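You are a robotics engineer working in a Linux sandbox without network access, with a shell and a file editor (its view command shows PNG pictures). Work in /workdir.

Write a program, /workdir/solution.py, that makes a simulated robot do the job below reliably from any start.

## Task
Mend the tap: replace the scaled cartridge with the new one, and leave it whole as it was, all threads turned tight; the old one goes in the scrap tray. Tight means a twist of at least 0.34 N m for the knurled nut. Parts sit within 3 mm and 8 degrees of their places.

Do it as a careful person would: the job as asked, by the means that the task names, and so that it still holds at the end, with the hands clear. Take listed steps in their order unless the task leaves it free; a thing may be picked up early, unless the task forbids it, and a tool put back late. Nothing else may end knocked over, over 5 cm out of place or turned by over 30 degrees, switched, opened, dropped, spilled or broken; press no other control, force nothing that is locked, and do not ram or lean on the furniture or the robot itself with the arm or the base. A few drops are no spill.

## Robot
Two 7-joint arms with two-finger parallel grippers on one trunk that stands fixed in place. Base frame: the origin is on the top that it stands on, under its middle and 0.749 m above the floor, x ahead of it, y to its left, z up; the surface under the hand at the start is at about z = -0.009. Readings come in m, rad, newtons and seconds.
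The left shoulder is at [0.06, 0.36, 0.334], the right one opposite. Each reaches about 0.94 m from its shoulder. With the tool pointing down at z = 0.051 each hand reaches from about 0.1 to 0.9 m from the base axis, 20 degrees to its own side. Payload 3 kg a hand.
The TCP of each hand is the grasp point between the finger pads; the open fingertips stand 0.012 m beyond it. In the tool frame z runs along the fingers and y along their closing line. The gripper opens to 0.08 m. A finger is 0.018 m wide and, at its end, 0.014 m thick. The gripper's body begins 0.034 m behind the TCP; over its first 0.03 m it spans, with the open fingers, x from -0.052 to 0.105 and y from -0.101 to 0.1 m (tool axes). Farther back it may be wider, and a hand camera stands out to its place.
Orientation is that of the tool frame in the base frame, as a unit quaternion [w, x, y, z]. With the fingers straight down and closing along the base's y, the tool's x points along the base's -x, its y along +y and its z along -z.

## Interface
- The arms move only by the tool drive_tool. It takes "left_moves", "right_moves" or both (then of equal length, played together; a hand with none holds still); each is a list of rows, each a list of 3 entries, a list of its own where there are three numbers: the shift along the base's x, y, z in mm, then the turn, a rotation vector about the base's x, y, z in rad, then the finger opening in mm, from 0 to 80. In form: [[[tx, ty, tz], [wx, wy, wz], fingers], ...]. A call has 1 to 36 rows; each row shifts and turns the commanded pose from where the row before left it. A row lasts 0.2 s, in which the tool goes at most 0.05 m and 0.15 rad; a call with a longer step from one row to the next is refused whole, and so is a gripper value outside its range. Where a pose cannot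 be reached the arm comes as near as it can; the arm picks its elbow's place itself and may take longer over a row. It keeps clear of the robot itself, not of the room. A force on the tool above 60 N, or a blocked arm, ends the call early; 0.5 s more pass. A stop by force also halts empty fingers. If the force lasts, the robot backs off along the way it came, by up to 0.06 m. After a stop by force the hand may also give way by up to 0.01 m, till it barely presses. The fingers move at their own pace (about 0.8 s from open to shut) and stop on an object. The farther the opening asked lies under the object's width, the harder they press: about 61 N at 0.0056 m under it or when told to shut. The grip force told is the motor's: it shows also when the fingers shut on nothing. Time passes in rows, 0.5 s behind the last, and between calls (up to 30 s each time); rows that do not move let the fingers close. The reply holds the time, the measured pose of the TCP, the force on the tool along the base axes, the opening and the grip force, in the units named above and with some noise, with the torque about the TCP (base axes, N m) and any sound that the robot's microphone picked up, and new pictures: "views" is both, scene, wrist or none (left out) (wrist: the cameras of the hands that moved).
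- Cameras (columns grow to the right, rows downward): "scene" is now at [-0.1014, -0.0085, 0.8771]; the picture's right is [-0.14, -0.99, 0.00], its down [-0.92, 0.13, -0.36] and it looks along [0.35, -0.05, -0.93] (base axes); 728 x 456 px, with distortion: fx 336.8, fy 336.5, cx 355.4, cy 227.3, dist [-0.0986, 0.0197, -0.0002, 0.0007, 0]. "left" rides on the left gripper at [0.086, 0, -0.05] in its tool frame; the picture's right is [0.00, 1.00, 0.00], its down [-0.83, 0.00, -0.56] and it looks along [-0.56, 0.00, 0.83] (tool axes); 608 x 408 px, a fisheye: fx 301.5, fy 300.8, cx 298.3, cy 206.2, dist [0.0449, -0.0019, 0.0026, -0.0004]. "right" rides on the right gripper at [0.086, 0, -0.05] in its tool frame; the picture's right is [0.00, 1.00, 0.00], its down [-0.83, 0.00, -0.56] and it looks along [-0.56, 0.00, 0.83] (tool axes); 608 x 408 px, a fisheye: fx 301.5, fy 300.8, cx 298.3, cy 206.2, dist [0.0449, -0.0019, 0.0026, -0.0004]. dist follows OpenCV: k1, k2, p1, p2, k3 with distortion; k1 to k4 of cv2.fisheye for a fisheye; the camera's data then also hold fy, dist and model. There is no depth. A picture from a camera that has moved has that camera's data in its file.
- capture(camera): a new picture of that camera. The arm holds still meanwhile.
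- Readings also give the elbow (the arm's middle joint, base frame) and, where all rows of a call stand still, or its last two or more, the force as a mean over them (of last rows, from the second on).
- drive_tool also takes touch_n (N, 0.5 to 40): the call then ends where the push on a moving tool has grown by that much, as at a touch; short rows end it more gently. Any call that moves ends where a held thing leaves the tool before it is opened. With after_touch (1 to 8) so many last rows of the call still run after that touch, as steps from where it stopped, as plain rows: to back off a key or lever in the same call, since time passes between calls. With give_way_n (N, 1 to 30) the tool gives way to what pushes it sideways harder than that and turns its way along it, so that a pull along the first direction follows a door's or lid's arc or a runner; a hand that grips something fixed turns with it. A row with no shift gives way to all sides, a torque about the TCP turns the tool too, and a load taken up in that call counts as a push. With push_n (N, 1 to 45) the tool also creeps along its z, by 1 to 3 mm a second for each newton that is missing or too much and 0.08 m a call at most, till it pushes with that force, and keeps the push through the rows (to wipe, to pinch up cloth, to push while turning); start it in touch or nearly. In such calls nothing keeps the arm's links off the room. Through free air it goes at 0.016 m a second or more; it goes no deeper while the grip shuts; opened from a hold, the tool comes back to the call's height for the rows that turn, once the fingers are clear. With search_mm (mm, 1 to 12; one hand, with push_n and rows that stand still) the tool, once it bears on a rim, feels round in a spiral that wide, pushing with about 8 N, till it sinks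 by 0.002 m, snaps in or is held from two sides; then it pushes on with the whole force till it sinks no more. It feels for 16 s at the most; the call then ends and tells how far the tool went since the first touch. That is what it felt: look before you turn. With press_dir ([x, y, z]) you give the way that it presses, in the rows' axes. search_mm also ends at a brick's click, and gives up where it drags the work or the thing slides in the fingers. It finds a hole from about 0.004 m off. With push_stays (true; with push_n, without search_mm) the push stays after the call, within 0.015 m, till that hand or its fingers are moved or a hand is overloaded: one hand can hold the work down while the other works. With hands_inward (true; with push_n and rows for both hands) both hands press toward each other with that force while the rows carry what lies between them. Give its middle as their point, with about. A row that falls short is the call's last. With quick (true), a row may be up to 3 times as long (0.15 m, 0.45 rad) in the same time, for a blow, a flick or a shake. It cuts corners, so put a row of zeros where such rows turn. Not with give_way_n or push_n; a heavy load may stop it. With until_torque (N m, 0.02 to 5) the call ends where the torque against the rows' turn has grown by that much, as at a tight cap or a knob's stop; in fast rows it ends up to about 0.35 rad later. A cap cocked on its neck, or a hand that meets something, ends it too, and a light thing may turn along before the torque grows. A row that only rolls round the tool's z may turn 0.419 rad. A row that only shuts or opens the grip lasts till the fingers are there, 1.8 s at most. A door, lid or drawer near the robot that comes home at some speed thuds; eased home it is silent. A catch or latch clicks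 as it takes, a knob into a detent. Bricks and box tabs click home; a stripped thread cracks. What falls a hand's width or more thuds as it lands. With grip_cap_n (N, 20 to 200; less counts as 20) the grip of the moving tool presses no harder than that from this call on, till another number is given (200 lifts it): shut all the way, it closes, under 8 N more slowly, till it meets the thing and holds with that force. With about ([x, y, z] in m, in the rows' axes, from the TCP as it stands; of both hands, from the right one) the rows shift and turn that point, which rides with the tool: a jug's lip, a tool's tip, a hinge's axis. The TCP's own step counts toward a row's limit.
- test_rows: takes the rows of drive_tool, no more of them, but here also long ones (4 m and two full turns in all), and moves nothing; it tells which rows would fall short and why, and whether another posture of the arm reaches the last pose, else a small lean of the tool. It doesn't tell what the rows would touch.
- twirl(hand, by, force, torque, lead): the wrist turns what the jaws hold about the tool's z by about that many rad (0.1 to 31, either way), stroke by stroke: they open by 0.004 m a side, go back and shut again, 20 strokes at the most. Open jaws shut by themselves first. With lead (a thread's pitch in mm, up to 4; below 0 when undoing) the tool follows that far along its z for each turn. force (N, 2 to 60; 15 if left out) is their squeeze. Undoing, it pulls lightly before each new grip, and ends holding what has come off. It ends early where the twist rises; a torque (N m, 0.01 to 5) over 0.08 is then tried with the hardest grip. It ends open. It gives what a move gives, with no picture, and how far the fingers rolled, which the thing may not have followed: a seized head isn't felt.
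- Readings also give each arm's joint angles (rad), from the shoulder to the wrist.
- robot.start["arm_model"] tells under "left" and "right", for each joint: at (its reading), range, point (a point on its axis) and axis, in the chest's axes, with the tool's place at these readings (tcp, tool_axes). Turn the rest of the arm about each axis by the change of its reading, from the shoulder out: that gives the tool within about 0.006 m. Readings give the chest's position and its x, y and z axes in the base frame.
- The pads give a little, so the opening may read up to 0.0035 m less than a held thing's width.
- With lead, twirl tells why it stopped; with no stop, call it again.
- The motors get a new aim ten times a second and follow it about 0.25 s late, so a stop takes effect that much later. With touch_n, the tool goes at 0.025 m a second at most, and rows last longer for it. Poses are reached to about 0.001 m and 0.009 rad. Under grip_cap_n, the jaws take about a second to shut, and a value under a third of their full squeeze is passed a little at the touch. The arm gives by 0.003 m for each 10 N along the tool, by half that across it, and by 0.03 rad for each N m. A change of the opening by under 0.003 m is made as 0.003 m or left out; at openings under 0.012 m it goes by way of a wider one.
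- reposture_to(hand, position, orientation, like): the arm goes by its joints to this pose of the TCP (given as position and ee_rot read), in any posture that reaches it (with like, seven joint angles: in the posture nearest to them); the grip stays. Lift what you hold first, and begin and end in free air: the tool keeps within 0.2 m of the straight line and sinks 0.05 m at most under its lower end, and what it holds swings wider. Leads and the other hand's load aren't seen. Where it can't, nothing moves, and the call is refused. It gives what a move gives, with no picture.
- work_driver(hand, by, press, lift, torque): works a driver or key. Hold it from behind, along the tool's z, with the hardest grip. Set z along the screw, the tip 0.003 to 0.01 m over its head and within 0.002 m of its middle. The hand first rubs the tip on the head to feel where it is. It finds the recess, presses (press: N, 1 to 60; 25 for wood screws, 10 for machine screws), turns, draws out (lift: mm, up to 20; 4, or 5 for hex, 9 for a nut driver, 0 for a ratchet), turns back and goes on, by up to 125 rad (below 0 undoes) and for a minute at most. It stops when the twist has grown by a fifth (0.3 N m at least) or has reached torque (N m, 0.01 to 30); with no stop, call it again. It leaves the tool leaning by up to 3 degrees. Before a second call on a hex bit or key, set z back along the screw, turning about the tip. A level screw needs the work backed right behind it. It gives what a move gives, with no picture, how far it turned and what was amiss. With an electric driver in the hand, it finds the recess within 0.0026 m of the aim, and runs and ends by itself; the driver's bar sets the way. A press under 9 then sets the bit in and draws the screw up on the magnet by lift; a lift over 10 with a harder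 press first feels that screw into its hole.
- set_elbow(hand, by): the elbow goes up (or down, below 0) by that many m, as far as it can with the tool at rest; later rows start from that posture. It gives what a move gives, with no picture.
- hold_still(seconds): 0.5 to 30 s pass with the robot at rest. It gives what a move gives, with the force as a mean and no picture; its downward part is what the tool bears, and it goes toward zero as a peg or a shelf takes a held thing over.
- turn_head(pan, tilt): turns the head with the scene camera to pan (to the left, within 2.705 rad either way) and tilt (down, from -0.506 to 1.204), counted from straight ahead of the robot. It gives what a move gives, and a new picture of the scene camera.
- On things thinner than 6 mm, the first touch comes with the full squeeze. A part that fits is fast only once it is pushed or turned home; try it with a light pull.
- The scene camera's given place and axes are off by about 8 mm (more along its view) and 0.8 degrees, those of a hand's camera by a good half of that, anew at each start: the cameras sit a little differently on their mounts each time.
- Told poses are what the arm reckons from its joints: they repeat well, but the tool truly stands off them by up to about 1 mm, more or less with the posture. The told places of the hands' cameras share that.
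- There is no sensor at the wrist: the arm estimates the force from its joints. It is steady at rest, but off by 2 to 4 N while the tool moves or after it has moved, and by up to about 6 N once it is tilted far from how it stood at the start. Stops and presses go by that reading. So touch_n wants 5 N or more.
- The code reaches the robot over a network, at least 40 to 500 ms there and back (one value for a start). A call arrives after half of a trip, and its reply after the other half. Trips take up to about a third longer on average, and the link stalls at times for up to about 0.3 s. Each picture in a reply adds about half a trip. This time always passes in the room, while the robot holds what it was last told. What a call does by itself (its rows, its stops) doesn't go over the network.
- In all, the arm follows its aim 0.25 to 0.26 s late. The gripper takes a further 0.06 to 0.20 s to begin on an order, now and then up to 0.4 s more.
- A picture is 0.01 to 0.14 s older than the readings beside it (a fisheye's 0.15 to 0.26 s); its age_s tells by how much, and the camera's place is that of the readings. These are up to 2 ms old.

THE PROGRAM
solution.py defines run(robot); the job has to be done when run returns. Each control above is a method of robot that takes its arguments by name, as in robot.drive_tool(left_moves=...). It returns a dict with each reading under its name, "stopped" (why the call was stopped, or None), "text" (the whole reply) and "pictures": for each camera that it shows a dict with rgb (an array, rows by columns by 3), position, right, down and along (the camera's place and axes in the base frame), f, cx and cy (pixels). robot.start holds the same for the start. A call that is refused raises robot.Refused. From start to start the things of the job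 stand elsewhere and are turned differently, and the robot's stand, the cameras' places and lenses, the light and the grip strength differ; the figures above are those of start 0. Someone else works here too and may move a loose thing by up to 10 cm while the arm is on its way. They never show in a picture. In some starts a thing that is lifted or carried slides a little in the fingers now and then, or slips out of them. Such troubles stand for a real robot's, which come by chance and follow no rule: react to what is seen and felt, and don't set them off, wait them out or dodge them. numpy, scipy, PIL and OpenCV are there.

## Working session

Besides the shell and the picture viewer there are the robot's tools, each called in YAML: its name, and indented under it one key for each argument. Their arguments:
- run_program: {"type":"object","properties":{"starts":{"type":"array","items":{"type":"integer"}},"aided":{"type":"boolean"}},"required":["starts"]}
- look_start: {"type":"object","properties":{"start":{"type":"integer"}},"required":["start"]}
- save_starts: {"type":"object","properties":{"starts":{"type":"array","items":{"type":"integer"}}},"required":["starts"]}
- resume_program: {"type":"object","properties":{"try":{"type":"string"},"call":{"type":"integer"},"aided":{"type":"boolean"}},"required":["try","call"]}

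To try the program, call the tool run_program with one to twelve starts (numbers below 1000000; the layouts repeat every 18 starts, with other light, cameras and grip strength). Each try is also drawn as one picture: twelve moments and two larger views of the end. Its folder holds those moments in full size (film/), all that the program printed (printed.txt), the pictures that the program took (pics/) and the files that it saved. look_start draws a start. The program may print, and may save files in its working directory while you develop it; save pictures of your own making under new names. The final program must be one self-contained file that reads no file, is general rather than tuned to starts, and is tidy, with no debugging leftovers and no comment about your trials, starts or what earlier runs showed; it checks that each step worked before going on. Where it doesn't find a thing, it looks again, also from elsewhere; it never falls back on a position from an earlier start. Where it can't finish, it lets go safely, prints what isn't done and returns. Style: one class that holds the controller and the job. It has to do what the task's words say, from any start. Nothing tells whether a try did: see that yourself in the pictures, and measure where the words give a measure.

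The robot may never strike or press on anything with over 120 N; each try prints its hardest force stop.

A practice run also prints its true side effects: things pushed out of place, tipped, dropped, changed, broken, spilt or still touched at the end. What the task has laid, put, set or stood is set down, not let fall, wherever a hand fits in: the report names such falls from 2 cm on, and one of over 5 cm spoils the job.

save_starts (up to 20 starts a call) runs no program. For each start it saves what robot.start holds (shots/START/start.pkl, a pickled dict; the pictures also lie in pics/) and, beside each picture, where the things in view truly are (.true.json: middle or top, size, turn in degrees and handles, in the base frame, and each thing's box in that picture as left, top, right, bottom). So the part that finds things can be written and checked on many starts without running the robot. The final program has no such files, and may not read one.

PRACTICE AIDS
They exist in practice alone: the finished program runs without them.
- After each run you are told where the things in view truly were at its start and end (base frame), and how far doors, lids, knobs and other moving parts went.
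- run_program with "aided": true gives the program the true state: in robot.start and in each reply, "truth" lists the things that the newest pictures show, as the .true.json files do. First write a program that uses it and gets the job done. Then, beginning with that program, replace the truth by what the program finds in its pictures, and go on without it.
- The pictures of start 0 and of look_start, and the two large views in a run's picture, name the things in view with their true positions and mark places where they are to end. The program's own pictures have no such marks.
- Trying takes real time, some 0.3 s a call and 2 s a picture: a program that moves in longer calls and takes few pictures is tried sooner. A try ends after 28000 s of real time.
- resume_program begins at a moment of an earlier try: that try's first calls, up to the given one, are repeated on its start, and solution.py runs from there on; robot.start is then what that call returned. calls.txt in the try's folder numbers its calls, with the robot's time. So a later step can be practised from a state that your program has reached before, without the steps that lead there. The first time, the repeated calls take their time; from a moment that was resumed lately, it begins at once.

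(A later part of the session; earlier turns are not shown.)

View /workdir/pics/a.png

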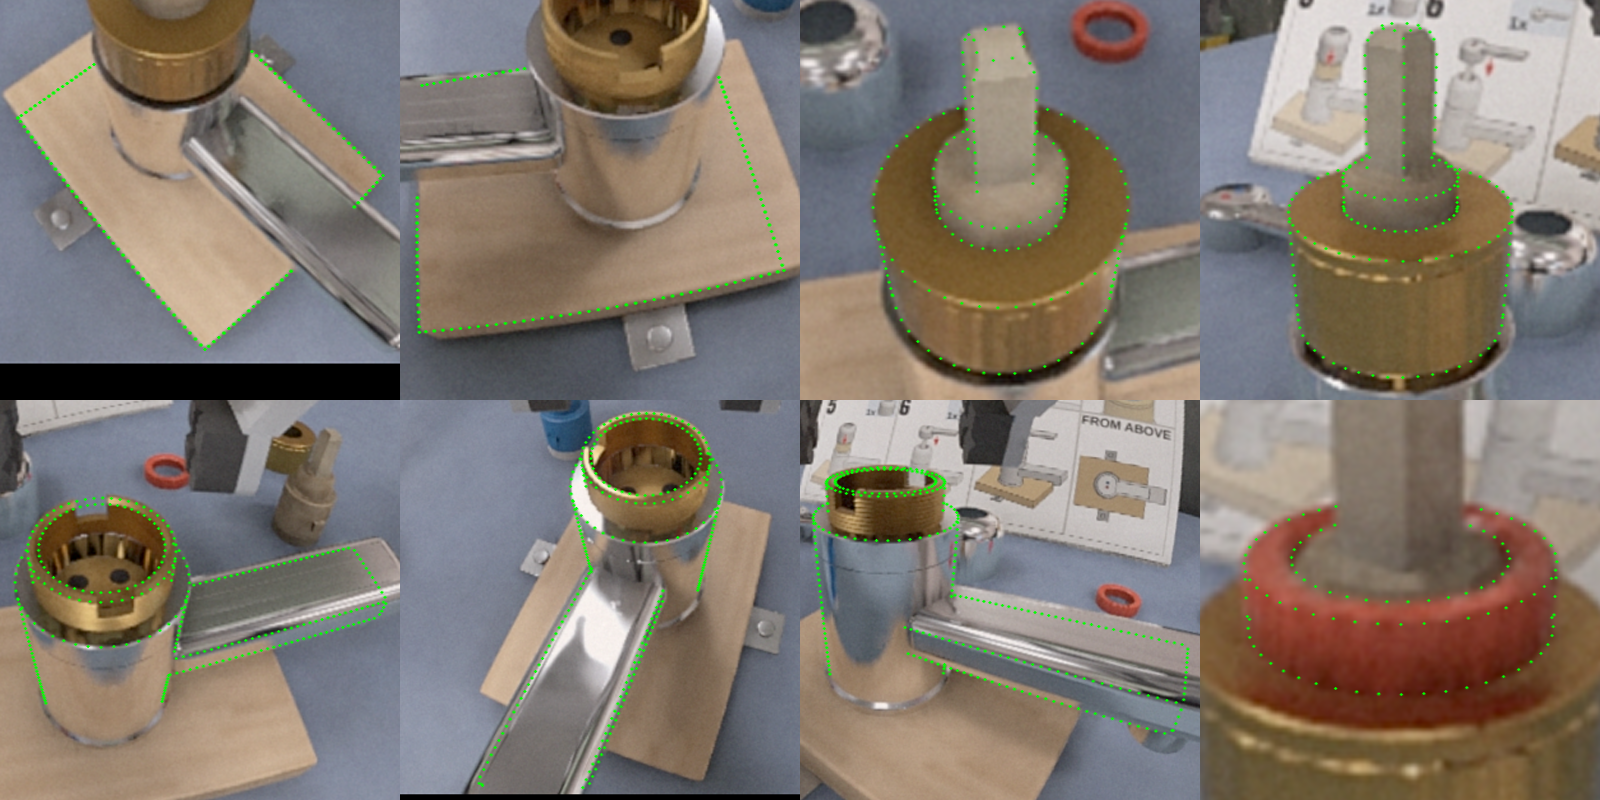

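```bash
cd /workdir && ls -la . dev src && cat src/a_geom.py
```

```text
.:
total 44
drwxr-xr-x  8 agent agent 4096 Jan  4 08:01 .
drwxr-xr-x 22 root  root  4096 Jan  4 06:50 ..
drwxr-xr-x  2 agent agent 4096 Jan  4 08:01 dev
drwxr-xr-x  2 agent agent 4096 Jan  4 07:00 pics
drwxr-xr-x 15 agent agent 4096 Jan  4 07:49 runs
drwxr-xr-x 20 agent agent 4096 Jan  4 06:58 shots
-rw-r--r--  1 agent agent 6932 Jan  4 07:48 solution.py
drwxr-xr-x  2 agent agent 4096 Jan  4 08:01 src
drwxr-xr-x  3 agent agent 4096 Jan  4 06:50 start0

dev:
total 88
drwxr-xr-x 2 agent agent 4096 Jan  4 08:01 .
drwxr-xr-x 8 agent agent 4096 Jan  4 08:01 ..
-rw-r--r-- 1 agent agent 2599 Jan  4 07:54 ba.py
-rw-r--r-- 1 agent agent 2029 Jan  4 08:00 ba2.py
-rw-r--r-- 1 agent agent 5028 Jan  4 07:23 base.py
-rw-r--r-- 1 agent agent  176 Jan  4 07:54 cal012.npy
-rw-r--r-- 1 agent agent  988 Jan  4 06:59 e1.py
-rw-r--r-- 1 agent agent 1997 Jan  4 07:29 e10.py
-rw-r--r-- 1 agent agent 1032 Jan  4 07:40 e11.py
-rw-r--r-- 1 agent agent 1904 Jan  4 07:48 e12.py
-rw-r--r-- 1 agent agent  920 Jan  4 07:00 e2.py
-rw-r--r-- 1 agent agent  898 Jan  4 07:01 e3.py
-rw-r--r-- 1 agent agent 1315 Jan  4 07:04 e4.py
-rw-r--r-- 1 agent agent 1660 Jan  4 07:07 e5.py
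-rw-r--r-- 1 agent agent 1668 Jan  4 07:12 e6.py
-rw-r--r-- 1 agent agent 2335 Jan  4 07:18 e7.py
-rw-r--r-- 1 agent agent  832 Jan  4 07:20 e8.py
-rw-r--r-- 1 agent agent 2317 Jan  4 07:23 e9.py
-rw-r--r-- 1 agent agent 1696 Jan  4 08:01 m1.py
-rw-r--r-- 1 agent agent 3303 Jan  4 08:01 meas.py
-rw-r--r-- 1 agent agent 1039 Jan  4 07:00 sheet.py

src:
total 20
drwxr-xr-x 2 agent agent  4096 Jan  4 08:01 .
drwxr-xr-x 8 agent agent  4096 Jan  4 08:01 ..
-rw-r--r-- 1 agent agent 11684 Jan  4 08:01 a_geom.py
"""Mends a mixer tap: takes it apart, changes the cartridge and builds it up again.

Lengths are in mm and angles in rad. A pose is a 4 x 4 matrix. Shapes are given
at nominal size, with z up from the part's foot; the true size is measured.
"""
import itertools
import re
from types import SimpleNamespace as Record

import cv2
import numpy as np
from scipy.spatial.transform import Rotation

UP = np.array([0.0, 0.0, 1.0])


# ---------------------------------------------------------------- poses

def pose(shift=(0, 0, 0), turn=(0, 0, 0)):
    matrix = np.eye(4)
    matrix[:3, :3] = cv2.Rodrigues(np.array(turn, float))[0]
    matrix[:3, 3] = shift
    return matrix


def inverse(matrix):
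    result = np.eye(4)
    result[:3, :3] = matrix[:3, :3].T
    result[:3, 3] = -matrix[:3, 3] @ matrix[:3, :3]
    return result


def apply(matrix, points):
    return np.asarray(points, float) @ matrix[:3, :3].T + matrix[:3, 3]


def shifted(matrix, shift):
    return pose(shift) @ matrix


def raised(matrix, height):
    return shifted(matrix, (0, 0, height))


def turned(matrix, turn, about=None):
    """The pose turned by a rotation vector in base axes, about a point or its own origin."""
    about = matrix[:3, 3] if about is None else np.asarray(about, float)
    return pose(about, turn) @ pose(-about) @ matrix


def turn_between(first, second):
    return Rotation.from_matrix(second[:3, :3] @ first[:3, :3].T).as_rotvec()


def unit(vectors):
    return vectors / np.maximum(np.linalg.norm(vectors, axis=-1, keepdims=True), 1e-9)


def wrapped(angle, period=2 * np.pi):
    return (angle + period / 2) % period - period / 2


def yaw_of(matrix):
    return np.arctan2(matrix[1, 0], matrix[0, 0])


def lean_of(matrix):
    return np.arccos(np.clip(matrix[2, 2], -1, 1))


def tool_pose(point, heading, pitch=0.0):
    """Fingers down with the camera facing along heading; pitch above 0 lifts the camera's side."""
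    return pose(point, (0, 0, heading)) @ pose(turn=(0, np.pi + pitch, 0))


def heading_of(tool):
    return np.arctan2(-tool[0, 1], tool[1, 1])


# ---------------------------------------------------------------- shapes

def cone(z0, z1, r0, r1=None, bore=0.0, lines="side low high", at=(0, 0)):
    """A round solid; lines names those of its edges that show in a picture."""
    return Record(round=True, z0=z0, z1=z1, r0=r0, r1=r0 if r1 is None else r1, bore=bore,
                  lines=lines, frame=pose((*at, 0)))


def block(x, y, z, lines="side low high", taper=0.0, frame=None):
    """A box over three ranges, whose top may be narrower by taper on each side."""
    low, high = np.array([x, y, z], float).T
    return Record(round=False, low=low, high=high, taper=taper, lines=lines,
                  frame=pose() if frame is None else frame)


def distance(shape, points):
    """About how far the points lie outside of the shape (below 0: inside)."""
    nearest = np.full(points.shape[:-1], np.inf)
    for solid in shape:
        local = apply(inverse(solid.frame), points)
        if solid.round:
            radius, z = np.hypot(local[..., 0], local[..., 1]), local[..., 2]
            slope = (solid.r1 - solid.r0) / (solid.z1 - solid.z0)
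            wall = (radius - solid.r0 - slope * (z - solid.z0)) / np.hypot(1, slope)
            across = np.maximum(radius - max(solid.r0, solid.r1), solid.bore - radius if solid.bore else -np.inf)
            beyond = np.stack([across, np.maximum(solid.z0 - z, z - solid.z1)], -1)
        else:
            wall = -np.inf
            beyond = np.maximum(solid.low - local, local - solid.high)
            if solid.taper:
                share = (local[..., 2:] - solid.low[2]) / (solid.high[2] - solid.low[2])
                beyond[..., :2] += solid.taper * np.clip(share, 0, 1)
        gap = np.linalg.norm(np.maximum(beyond, 0), axis=-1) + np.minimum(beyond.max(-1), 0)
        nearest = np.minimum(nearest, np.maximum(gap, wall))
    return nearest


def segment(start, end, count):
    share = (np.arange(count)[:, None] + 0.75) / (count + 0.5)
    start, end = np.asarray(start, float), np.asarray(end, float)
    return start + share * (end - start), np.tile(unit(end - start), (count, 1))


def circle(radius, z, count):
    angle = (np.arange(count) + 0.5) * 2 * np.pi / count
    cos, sin = np.cos(angle), np.sin(angle)
    return np.c_[radius * cos, radius * sin, np.full(count, z)], np.c_[-sin, cos, np.zeros(count)]


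def corners(solid, count=24):
    """The lower and the upper rim of a solid, in its own frame."""
    if solid.round:
        return circle(solid.r0, solid.z0, count)[0], circle(solid.r1, solid.z1, count)[0]
    (x0, y0, z0), (x1, y1, z1), t = solid.low, solid.high, solid.taper
    return (np.array([[x0, y0, z0], [x1, y0, z0], [x1, y1, z0], [x0, y1, z0]]),
            np.array([[x0 + t, y0 + t, z1], [x1 - t, y0 + t, z1], [x1 - t, y1 - t, z1], [x0 + t, y1 - t, z1]]))


def samples_on(length):
    return int(np.clip(length / 2.5, 2, 40))


def outline(shape, eye):
    """Points on the shape's edges and on its contour as seen from eye, with their tangents."""
    points, tangents = [], []
    for solid in shape:
        lines = []
        if solid.round:
            rims = (("low", solid.r0, solid.z0), ("high", solid.r1, solid.z1),
                    ("under", solid.bore, solid.z0), ("mouth", solid.bore, solid.z1))
            lines += [circle(r, z, 8 + samples_on(6 * r)) for name, r, z in rims if name in solid.lines]
            if "side" in solid.lines:
                x, y, z = apply(inverse(solid.frame), eye)
                slope = (solid.r1 - solid.r0) / (solid.z1 - solid.z0)
                reach = (solid.r0 + slope * (z - solid.z0)) / max(np.hypot(x, y), 1e-6)
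                for side in (-1, 1) if abs(reach) < 1 else ():
                    angle = np.arctan2(y, x) + side * np.arccos(reach)
                    way = np.array([np.cos(angle), np.sin(angle)])
                    lines.append(segment([*(solid.r0 * way), solid.z0], [*(solid.r1 * way), solid.z1],
                                         samples_on(solid.z1 - solid.z0)))
        else:
            low, high = corners(solid)
            pairs = {"side": zip(low, high), "low": zip(low, np.roll(low, 1, 0)),
                     "high": zip(high, np.roll(high, 1, 0))}
            for name in solid.lines.split():
                lines += [segment(a, b, samples_on(np.linalg.norm(b - a))) for a, b in pairs[name]]
        points += [apply(solid.frame, line[0]) for line in lines]
        tangents += [line[1] @ solid.frame[:3, :3].T for line in lines]
    return np.concatenate(points), np.concatenate(tangents)


def hidden(shape, points, eye, margin=-0.25):
    """Which of the points the shape hides from eye."""
    steps = np.cumsum(np.linspace(0.8, 4.5, 44))[:, None]
    rays = points[:, None] + unit(eye - points)[:, None] * steps
    return distance(shape, rays).min(1) < margin


# ---------------------------------------------------------------- pictures

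def project(view, points):
    """Pixels of points that are given in the camera's frame."""
    lens = view.lens
    x, y, z = np.moveaxis(points, -1, 0)
    k = lens["dist"]
    if lens["model"] == "fisheye":
        radius = np.maximum(np.hypot(x, y), 1e-9)
        angle = np.arctan2(radius, z)
        gain = angle * np.polyval([*k[::-1], 1], angle ** 2) / radius
        u, v = x * gain, y * gain
    else:
        x, y = x / np.maximum(z, 1), y / np.maximum(z, 1)
        square = x * x + y * y
        gain = np.polyval([k[4], k[1], k[0], 1], square)
        u = x * gain + 2 * k[2] * x * y + k[3] * (square + 2 * x * x)
        v = y * gain + 2 * k[3] * x * y + k[2] * (square + 2 * y * y)
    return np.stack([lens["f"] * u + lens["cx"], lens["fy"] * v + lens["cy"]], -1)


def in_picture(view, pixels, border=4):
    rows, columns = view.tones.shape[:2]
    u, v = pixels[..., 0], pixels[..., 1]
    inside = (u > border) & (v > border) & (u < columns - 1 - border) & (v < rows - 1 - border)
    if view.lens["model"] == "fisheye":
        inside &= np.hypot(u - view.lens["cx"], v - view.lens["cy"]) < 1.08 * view.lens["f"]
    return inside


def sample(image, pixels):
    flat = pixels.reshape(len(pixels), -1, 2).astype(np.float32)
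    values = cv2.remap(image, flat, None, cv2.INTER_LINEAR, borderMode=cv2.BORDER_REPLICATE)
    return values.reshape(pixels.shape[:-1] + image.shape[2:])


def tones_of(rgb):
    """Brightness, redness and blueness on log scales, so that shade leaves the last two alone."""
    red, green, blue = np.moveaxis(np.log(cv2.GaussianBlur(rgb.astype(np.float32), (0, 0), 0.7) + 25), -1, 0)
    return np.dstack([(red + green + blue) / 3, red - green, blue - green])


def edge_profiles(view, pixels, normals, reach):
    """How strong an edge is at each half pixel along the normals."""
    offsets = np.arange(-reach - 1.5, reach + 1.6, 0.5)
    along = np.array([-1.5, 0, 1.5])[:, None] * (normals[:, ::-1] * [1, -1])[:, None, None]
    grid = pixels[:, None, None] + offsets[:, None, None] * normals[:, None, None] + along
    tones = sample(view.tones, grid).mean(2)
    return offsets[2:-2], np.linalg.norm((tones[:, 4:] - tones[:, :-4]) * [1, 1.5, 1.5], axis=-1)


def nearest_edges(view, pixels, normals, reach):
    """For each pixel: how far along its normal the likeliest edge lies, and how clear it is."""
    offsets, strength = edge_profiles(view, pixels, normals, reach)
    before, middle, after = strength[:, :-2], strength[:, 1:-1], strength[:, 2:]
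    merit = np.sqrt(middle) * np.exp(-0.5 * (offsets[1:-1] / (0.8 * reach)) ** 2)
    merit *= (middle >= before) & (middle > after)
    best = np.arange(len(pixels)), merit.argmax(1)
    a, b, c = before[best], middle[best], after[best]
    fine = np.clip(0.25 * (c - a) / np.maximum(2 * b - a - c, 1e-9), -0.25, 0.25)
    return offsets[1:-1][best[1]] + fine, (merit[best] > 0) * b ** 2 / (b ** 2 + 0.07 ** 2)


def traced(view, points, tangents):
    """Pixels and picture normals of edge points that are given in the camera's frame."""
    pixels = project(view, points)
    along = unit(project(view, points + 0.1 * tangents) - pixels)
    return pixels, along[:, ::-1] * [1, -1]


def fit_edges(edges, spread, reaches):
    """Finds the parameters that lay model edges on those of the pictures.

    edges(parameters) gives (view, points, tangents, placing) entries, where
    placing(parameters) is the matrix from the points' frame to the camera's.
    spread tells how far from 0 each parameter is likely to be. Also gives, for
    each entry, the share of its points that found an edge.
    """
    spread = np.asarray(spread, float)
    x = np.zeros(len(spread))
    for reach in reaches:
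        entries = [entry for entry in edges(x * spread) if len(entry[1])]
        support = []
        for _ in range(3):
            normal, pull, support = np.eye(len(x)), -x, []
            for view, points, tangents, placing in entries:
                matrix = placing(x * spread)
                pixels, normals = traced(view, apply(matrix, points), tangents @ matrix[:3, :3].T)
                miss, clear = nearest_edges(view, pixels, normals, reach)
                nudged = np.array([apply(placing((x + step) * spread), points) for step in 1e-3 * np.eye(len(x))])
                slopes = ((project(view, nudged) - pixels) * normals).sum(-1) / 1e-3
                weights = clear / (1 + (miss / (0.35 * reach)) ** 2)
                normal = normal + (slopes * weights) @ slopes.T
                pull = pull + (slopes * weights) @ miss
                support.append(np.mean(clear * (np.abs(miss) < 1)))
            x = x + np.linalg.solve(normal, pull)
    return x * spread, support
```

```bash
cd /workdir && cat dev/base.py dev/meas.py dev/m1.py dev/sheet.py && cat dev/e12.py
```

```text
import numpy as np, cv2, pickle, time
from scipy.spatial.transform import Rotation as Rot
np.set_printoptions(precision=4, suppress=True, linewidth=160)
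DOWN = np.diag([-1.0, 1.0, -1.0])
def rz(a): return Rot.from_rotvec([0, 0, a]).as_matrix()
def down(yaw): return rz(yaw) @ DOWN
def q2m(q): return Rot.from_quat([q[1], q[2], q[3], q[0]]).as_matrix()
def m2q(m):
    q = Rot.from_matrix(m).as_quat(); return [float(q[3]), float(q[0]), float(q[1]), float(q[2])]
CAM_P = np.array([0.086, 0, -0.05]); CAM_A = np.array([-0.5627, 0, 0.8266])
def look_pose(target, dist, yaw, pitch):
    """camera looks at target along heading yaw, pitched down by pitch"""
    R = rz(yaw) @ Rot.from_rotvec([0, pitch - np.arctan2(0.8266, 0.5627), 0]).as_matrix() @ DOWN
    cam = np.array(target) - dist * (R @ CAM_A)
    return cam - R @ CAM_P, R
class Dev:
    def __init__(s, robot):
        s.r = robot; s.last = robot.start
        s.p = {h: np.array(s.last[h + '_position']) for h in ('left', 'right')}
        s.R = {h: q2m(s.last[h + '_ee_rot']) for h in ('left', 'right')}
        s.g = {h: min(80, s.last[h + '_gripper_width'] * 1000) for h in ('left', 'right')}
        s.truth = {}
        s.note(s.last)
    def note(s, r):
        s.last = r
        for t in r.get('truth') or []:
            if isinstance(t, dict): s.truth[t['name']] = t
    def pos(s, h): return np.array(s.last[h + '_position'])
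    def rot(s, h): return q2m(s.last[h + '_ee_rot'])
    def yaw(s, h):
        m = s.rot(h) @ DOWN; return np.arctan2(m[1, 0], m[0, 0])
    def sync(s, h): s.p[h] = s.pos(h); s.R[h] = s.rot(h)
    def show(s, h, tag=''):
        r = s.last
        extra = [l for l in r['text'].split('\n') if not l.startswith(('left_', 'right_', 'chest', 'head', 'clock', 'truth', 'left joints', 'right joints', 'stops so far'))]
        print(tag, 't', r['clock'], s.pos(h), 'yaw %.1f' % np.degrees(s.yaw(h)), 'F', r[h + '_force'], 'T', r[h + '_wrist_torque'], 'w', r[h + '_gripper_width'], r[h + '_gripper_force'], [e[:110] for e in extra])
    def rows(s, h, p, R, g, v=0.035, w=0.13, still=0):
        d = np.array(p) - s.p[h]; rv = Rot.from_matrix(R @ s.R[h].T).as_rotvec()
        n = max(1, int(np.ceil(max(np.linalg.norm(d) / v, np.linalg.norm(rv) / w))))
        return [[list(map(float, d * 1000 / n)), list(map(float, rv / n)), float(g)]] * n + [[[0, 0, 0], [0, 0, 0], float(g)]] * still
    def go(s, h, p=None, R=None, g=None, v=0.035, w=0.13, still=0, tag='go', **kw):
        p = s.p[h] if p is None else np.array(p, float); R = s.R[h] if R is None else R; g = s.g[h] if g is None else g
        rows = s.rows(h, p, R, g, v, w, still)
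        s.g[h] = g
        for i in range(0, len(rows), 36):
            s.note(s.r.drive_tool(**{h + '_moves': rows[i:i + 36]}, **kw))
            if s.last['stopped']: break
        s.p[h] = p; s.R[h] = R
        if s.last['stopped'] or 'push_n' in kw or 'give_way_n' in kw: s.sync(h)
        s.show(h, tag)
        if 'out of reach' in s.last['text']:
            print(s.last['text']); raise RuntimeError('reach')
        return s.last
    def by(s, h, d=(0, 0, 0), a=0, **kw): return s.go(h, s.p[h] + np.array(d), rz(a) @ s.R[h], **kw)
    def snap(s, cam, name):
        r = s.r.capture(camera=cam)
        for t in r.get('truth') or []:
            if isinstance(t, dict): s.truth[t['name']] = t
        pic = r['pictures'][cam]
        pickle.dump({'pic': pic, 'truth': r.get('truth'), 'last': {k: v for k, v in s.last.items() if k != 'pictures'}}, open(name + '.pkl', 'wb'))
        return pic
    def tr(s, *names):
        for t in s.truth.values():
            if any(n in t['name'] for n in names): print('   TRUE', t['name'], t.get('centre'), t.get('yaw'), t.get('tilt'), t.get('foot_top_z'))
    def fine(s, h, p, n=2):
        for i in range(n):
            e = np.array(p) - s.pos(h)
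            if np.linalg.norm(e) < 0.0003: break
            s.go(h, s.p[h] + e, tag='fine')
    def views(s, h, c, z, name, yaws=(-20, 40, 100, 160, 220), tilt=True):
        k = 0
        for y in yaws:
            s.go(h, [c[0], c[1], z], down(np.radians(y)), w=0.149); s.snap(h, '%s_%d' % (name, k)); k += 1
        s.go(h, R=down(np.radians(81)), w=0.4)
        if tilt:
            R0 = down(np.radians(30)); u = -R0[:, 0]
            s.go(h, np.array([c[0], c[1], z - 0.01]) - 0.03 * u, Rot.from_rotvec(-0.45 * R0[:, 1]).as_matrix() @ R0); s.snap(h, '%s_%d' % (name, k)); k += 1
            s.go(h, np.array([c[0], c[1], z - 0.01]) + 0.04 * u, Rot.from_rotvec(0.4 * R0[:, 1]).as_matrix() @ R0); s.snap(h, '%s_%d' % (name, k)); k += 1
            s.go(h, [c[0], c[1], z], down(np.radians(81)))
    def drive(s, h, rows, tag='drive', **kw):
        s.note(s.r.drive_tool(**{h + '_moves': [[list(map(float, a)), list(map(float, b)), float(c)] for a, b, c in rows]}, **kw))
        for a, b, c in rows:
            s.p[h] = s.p[h] + np.array(a) / 1000; s.R[h] = Rot.from_rotvec(b).as_matrix() @ s.R[h]; s.g[h] = c
        if s.last['stopped'] or 'push_n' in kw: s.sync(h)
        s.show(h, tag)
import sys, glob, pickle
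sys.path.insert(0,'src'); sys.path.insert(0,'dev')
import a_geom
from a_geom import *
np.set_printoptions(precision=2,suppress=True,linewidth=170)
CAL=np.array([-1.55,-0.4,0.8,*np.radians([-0.31,0.17,-0.29])])
def loadv(f,hand='right'):
    d=pickle.load(open(f,'rb')); p=d['pic']
    R=np.stack([p['right'],p['down'],p['along']],1); u,s,vt=np.linalg.svd(R); C=np.eye(4); C[:3,:3]=u@vt; C[:3,3]=p['position']*1000
    q=d['last'][hand+'_ee_rot']; T=np.eye(4); T[:3,:3]=Rotation.from_quat([*q[1:],q[0]]).as_matrix(); T[:3,3]=np.array(d['last'][hand+'_position'])*1000
    return Record(lens=p,rgb=p['rgb'],tones=tones_of(p['rgb']),told=C,camera=C@pose(CAL[:3],CAL[3:]),tool=T,width=d['last'][hand+'_gripper_width']*1000,name=f)
def fingers(w):
    h=w/2
    return [b for s in (1,-1) for b in (block((-10,10),sorted((s*h,s*(h+14.5))),(-8,12.5)),block((-11,11),sorted((s*(h+8),s*(h+30))),(-34,-6)))]
def vis(v,shape,T,others):
    eye=apply(inverse(T),v.camera[:3,3]); P,D=outline(shape,eye)
    ok=~hidden(shape,P,eye); W=apply(T,P)
    for sh,To,mg in [(s,t,-0.25) for s,t in others]+[(fingers(v.width),v.tool,0.5)]:
        I=inverse(To); 
        for back in (0,0.5):
            Q=W+(v.camera[:3,3]-W)*back
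            ok&=~hidden(sh,apply(I,Q),apply(I,v.camera[:3,3]),mg)
    ok&=in_picture(v,project(v,apply(inverse(v.camera),W)))
    return ok
def pix(v,shape,T):
    P,D=outline(shape,apply(inverse(T),v.camera[:3,3])); M=inverse(v.camera)@T
    return traced(v,apply(M,P),D@M[:3,:3].T)
def measure(build,par,reaches=(5,3,2,2),sig=1.0):
    """build(par)-> list of (view,shape,T,others)"""
    keys=list(par); x0=np.array([par[k] for k in keys],float); x=x0.copy()
    B=lambda x: build(Record(**dict(zip(keys,x))))
    for reach in reaches:
        for it in range(2):
            E=B(x); N=np.eye(len(x))/sig**2; g=(x0-x)/sig**2; En=[B(x+1e-4*e) for e in np.eye(len(x))]; sup=[]
            for i,(v,sh,T,oth) in enumerate(E):
                ok=vis(v,sh,T,oth); p,n=pix(v,sh,T)
                if ok.sum()<3: continue
                try: J=np.array([((pix(*e[i][:3])[0]-p)*n).sum(1)[ok]/1e-4 for e in En])
                except ValueError: continue
                m,c=nearest_edges(v,p[ok],n[ok],reach); w=c/(1+(m/(0.35*reach))**2); N+=(J*w)@J.T; g+=(J*w)@m; sup.append(np.mean(c*(abs(m)<1)))
            x=x+np.linalg.solve(N,g)
    print({k:round(float(a),2) for k,a in zip(keys,x)},'support',np.round(np.mean(sup),2))
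    return B(x)
def draw(E,out,cols=4,size=400,pad=10):
    ims=[]; byv={}
    for v,sh,T,oth in E: byv.setdefault(id(v),(v,[]))[1].append(pix(v,sh,T)[0][vis(v,sh,T,oth)])
    for v,ps in byv.values():
        p=np.concatenate(ps); c=(p.min(0)+p.max(0))/2; k=size/((p.max(0)-p.min(0)).max()+2*pad)
        A=np.array([[-k,0,size/2+k*c[0]],[0,-k,size/2+k*c[1]]]); im=cv2.warpAffine(np.clip((v.rgb/255.)**0.75*290,0,255).astype(np.uint8),A,(size,size),flags=cv2.INTER_CUBIC)
        for q in p@A[:,:2].T+A[:,2]: cv2.circle(im,(int(q[0]*16),int(q[1]*16)),14,(0,255,0),-1,cv2.LINE_AA,4)
        ims.append(im)
    while len(ims)%cols: ims.append(ims[0]*0)
    cv2.imwrite(out,np.vstack([np.hstack(ims[i:i+cols]) for i in range(0,len(ims),cols)])[...,::-1])
def G(*pats): return [loadv(f) for p in pats for f in sorted(glob.glob('runs/'+p+'.pkl'))]
from meas import *
Z=-9.3; Y=np.radians(-99)
body=[cone(16,93,26),block((0,117),(-13,13),(45,68)),cone(93,123,23.2),cone(93,160,7)]
T0=pose((268.6,82.2,Z),(0,0,Y))
V=G('012_start1/nut_[0-6]','012_start1/neck_[0-6]')
def b(p):
    T=pose((268.6,82.2,Z),(0,0,np.radians(p.yaw))); sh=[block((p.x0,p.x1),(p.y0,p.y1),(p.z0,p.h),'side low high')]
    return [(v,sh,T,[(body,T0)]) for v in V]
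E1=measure(b,dict(yaw=-99.01,x0=-49.1,x1=78.2,y0=-44.1,y1=44.2,z0=0.01,h=16.1),(12,8,4,2,2),5)
V=G('012_start1/nut_[0-6]')
def b(p):
    T=pose((p.x,p.y,Z),(0,0,np.radians(p.yaw))); sh=[cone(p.n0,p.n1,p.r,bore=p.bore,lines='side low high mouth'),cone(110,p.c1,p.cr,lines='side high'),block((-p.s,p.s),(-p.s,p.s),(p.c1,p.s1),'side'),block((-p.s,p.s),(-p.s,p.s),(p.s1,p.s2),'side high',p.tp)]
    return [(v,sh,T,[]) for v in V]
E2=measure(b,dict(x=268.6,y=82.2,yaw=-99,n0=95.6,n1=122.5,r=23.1,bore=12.1,c1=130.1,cr=11.01,s=4.91,s1=155.3,s2=159.1,tp=1.03))
V=G('012_start1/neck_[0-6]')
def b(p):
    T=pose((p.x,p.y,Z),(0,0,Y)); sh=[cone(p.b1,p.n1,p.r,bore=p.bore,lines='side high mouth'),cone(20,p.b1,p.br,lines='side high'),block((20,p.sx),(-p.sy,p.sy),(p.sz0,p.sz1),frame=pose((0,0,0),(0,np.radians(p.pitch),0)))]
    return [(v,sh,T,[]) for v in V]
E3=measure(b,dict(x=268.6,y=82.2,b1=93.1,n1=105.2,r=20.1,bore=17.6,br=26.01,sx=115.1,sy=13.1,sz0=41.1,sz1=58.2,pitch=-5),(8,5,3,2,2),3)
V=G('012_start1/ring_[0-6]')
def b(p):
    T=pose((p.x,p.y,Z),(0,0,Y)); sh=[cone(p.z0,p.z1,p.r,bore=p.bore,lines='side low high mouth')]
    return [(v,sh,T,[(body,T0)]) for v in V]
E4=measure(b,dict(x=268.6,y=82.2,z0=122.5,z1=131.3,r=16.51,bore=11.6))
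draw([E1[1],E1[10],E2[0],E2[5],E3[0],E3[2],E3[5],E4[5]],'pics/a.png')
import sys, pickle, numpy as np, cv2
from PIL import Image, ImageDraw
def load(f):
    if f.endswith('.pkl'): return Image.fromarray(pickle.load(open(f,'rb'))['pic']['rgb'])
    return Image.open(f).convert('RGB')
if __name__=='__main__':
    import argparse
    a=argparse.ArgumentParser(); a.add_argument('out'); a.add_argument('files',nargs='+'); a.add_argument('-c',type=int,default=2); a.add_argument('-s',type=float,default=1); a.add_argument('-r',action='store_true'); a.add_argument('-b',type=int,nargs=4)
    a=a.parse_args()
    ims=[]
    for f in a.files:
        im=load(f)
        if a.b: im=im.crop(a.b)
        if a.r: im=im.rotate(180)
        im=im.resize((int(im.width*a.s),int(im.height*a.s)),Image.BICUBIC)
        ImageDraw.Draw(im).text((2,2),'/'.join(f.split('/')[-2:]),fill=(255,255,0))
        ims.append(im)
    w=max(i.width for i in ims); h=max(i.height for i in ims)
    W=Image.new('RGB',(w*a.c,h*((len(ims)+a.c-1)//a.c)))
    for i,im in enumerate(ims): W.paste(im,((i%a.c)*w,(i//a.c)*h))
    W.save(a.out)
def run(robot):
    d = Dev(robot); h = 'right'
    tap = np.array([0.2686, 0.0826]); Y = np.radians(81); R = down(Y); Z = [0, 0, 0]
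    def fetch(xy, z, g, cap, name, R=R):
        d.go(h, [*d.p[h][:2], 0.2]); d.go(h, [*xy, 0.2], R, g=g); d.go(h, [*xy, z + 0.02]); d.go(h, [*xy, z], v=0.01); d.fine(h, [*xy, z], 1); d.go(h, g=0, grip_cap_n=cap); d.snap(h, name + '_grip2'); d.go(h, [*xy, 0.2]); d.go(h, [*tap, 0.2], R)
    def trial(off, a, z0, z1, name, n=8):
        d.go(h, [*d.p[h][:2], z0], v=0.01); d.go(h, [*(tap + off), z0], down(Y + np.radians(a))); d.fine(h, [*(tap + off), z0], 1)
        d.go(h, [*d.p[h][:2], z1], touch_n=n, v=0.002, tag='ins %s %s %s' % (name, off, a))
    fetch([0.421, -0.0198], 0.004, 50, 20, 'rin')
    for off in ([0.002, 0], [0, 0.001], [0, 0]): trial(off, 0, 0.14, 0.122, 'ring')
    d.snap(h, 'rin_in'); d.tr('ring'); d.go(h, g=50); d.go(h, [*tap, 0.18]); d.snap(h, 'rin_done'); d.tr('ring')
    fetch([0.4215, 0.1], 0.0255, 75, 30, 'dom')
    for off in ([0.003, 0], [0, 0.0015], [0, 0]): trial(off, 0, 0.155, 0.116, 'dome', 6)
    d.snap(h, 'dom_in'); d.tr('dome')
    for i in range(3): d.by(h, [0, 0, -0.001], still=2, tag='ins push')
    d.go(h, g=75); d.go(h, [*tap, 0.18]); d.snap(h, 'dom_done'); d.tr('dome')
    fetch([0.401, 0.2705], 0.009, 70, 200, 'lev', down(np.radians(80)))
    for off, a in (([0.002, 0], -4), ([0, 0], 4), ([0, 0], 0), ([0, 0], -4)): trial(off, a, 0.175, 0.155, 'lever'); d.snap(h, 'x'); d.tr('lever', 'new')
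    d.go(h, [*d.p[h][:2], 0.14], touch_n=12, v=0.002, tag='ins'); d.snap(h, 'lev_in'); d.tr('lever', 'new')
    for i in range(3): d.by(h, [0, 0, -0.002], still=2, tag='ins push')
    d.snap(h, 'x'); d.tr('lever', 'new')
    d.by(h, [0, 0, 0.005], a=np.radians(4), still=2, tag='ins turn');  d.snap(h, 'x'); d.tr('lever', 'new')
    d.go(h, g=70); d.go(h, [*tap, 0.2]); d.snap(h, 'lev_done'); d.tr('lever', 'new', 'dome')
```

```bash
cd /workdir && python3 dev/sheet.py pics/a.png runs/012_start1/{far_0,lever_0,lever_2,lever_5,lever_6,roll_0,dome_0,dome_5,dome_6}.pkl -c 3 -r && python3 dev/sheet.py pics/b.png shots/{0,1,2,3,4,5}/pics/000_scene.png -c 2 && ls shots/0 shots/0/pics && cat shots/1/pics/000_scene.true.json | head -c 3000
```

```text
shots/0:
pics
start.pkl

shots/0/pics:
000_left.json
000_left.png
000_left.true.json
000_right.json
000_right.png
000_right.true.json
000_scene.json
000_scene.png
000_scene.true.json
{"time_s": 0.0, "things": [{"name": "new cartridge", "centre": [0.193, 0.189, 0.029], "size": [0.034, 0.039, 0.077], "yaw": 167.0, "tilt": 0, "foot_top_z": [-0.009, 0.068], "box": [294, 236, 309, 253]}, {"name": "tap lever", "centre": [0.263, 0.049, 0.147], "size": [0.11, 0.043, 0.035], "yaw": -99.0, "tilt": 2, "foot_top_z": [0.127, 0.166], "box": [336, 192, 383, 214]}, {"name": "dome cover", "centre": [0.269, 0.082, 0.106], "size": [0.052, 0.052, 0.045], "yaw": -99.0, "tilt": 0, "foot_top_z": [0.084, 0.129], "box": [335, 204, 356, 223]}, {"name": "scrap", "top": [0.203, -0.19, -0.005], "size": [0.115, 0.089], "yaw": -98.0}, {"name": "mixer tap leaflet", "centre": [0.597, 0.141, 0.121], "size": [0.413, 0.189, 0.261], "yaw": -86.0, "tilt": 0, "foot_top_z": [-0.009, 0.252], "box": [266, 45, 428, 159]}]}
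```

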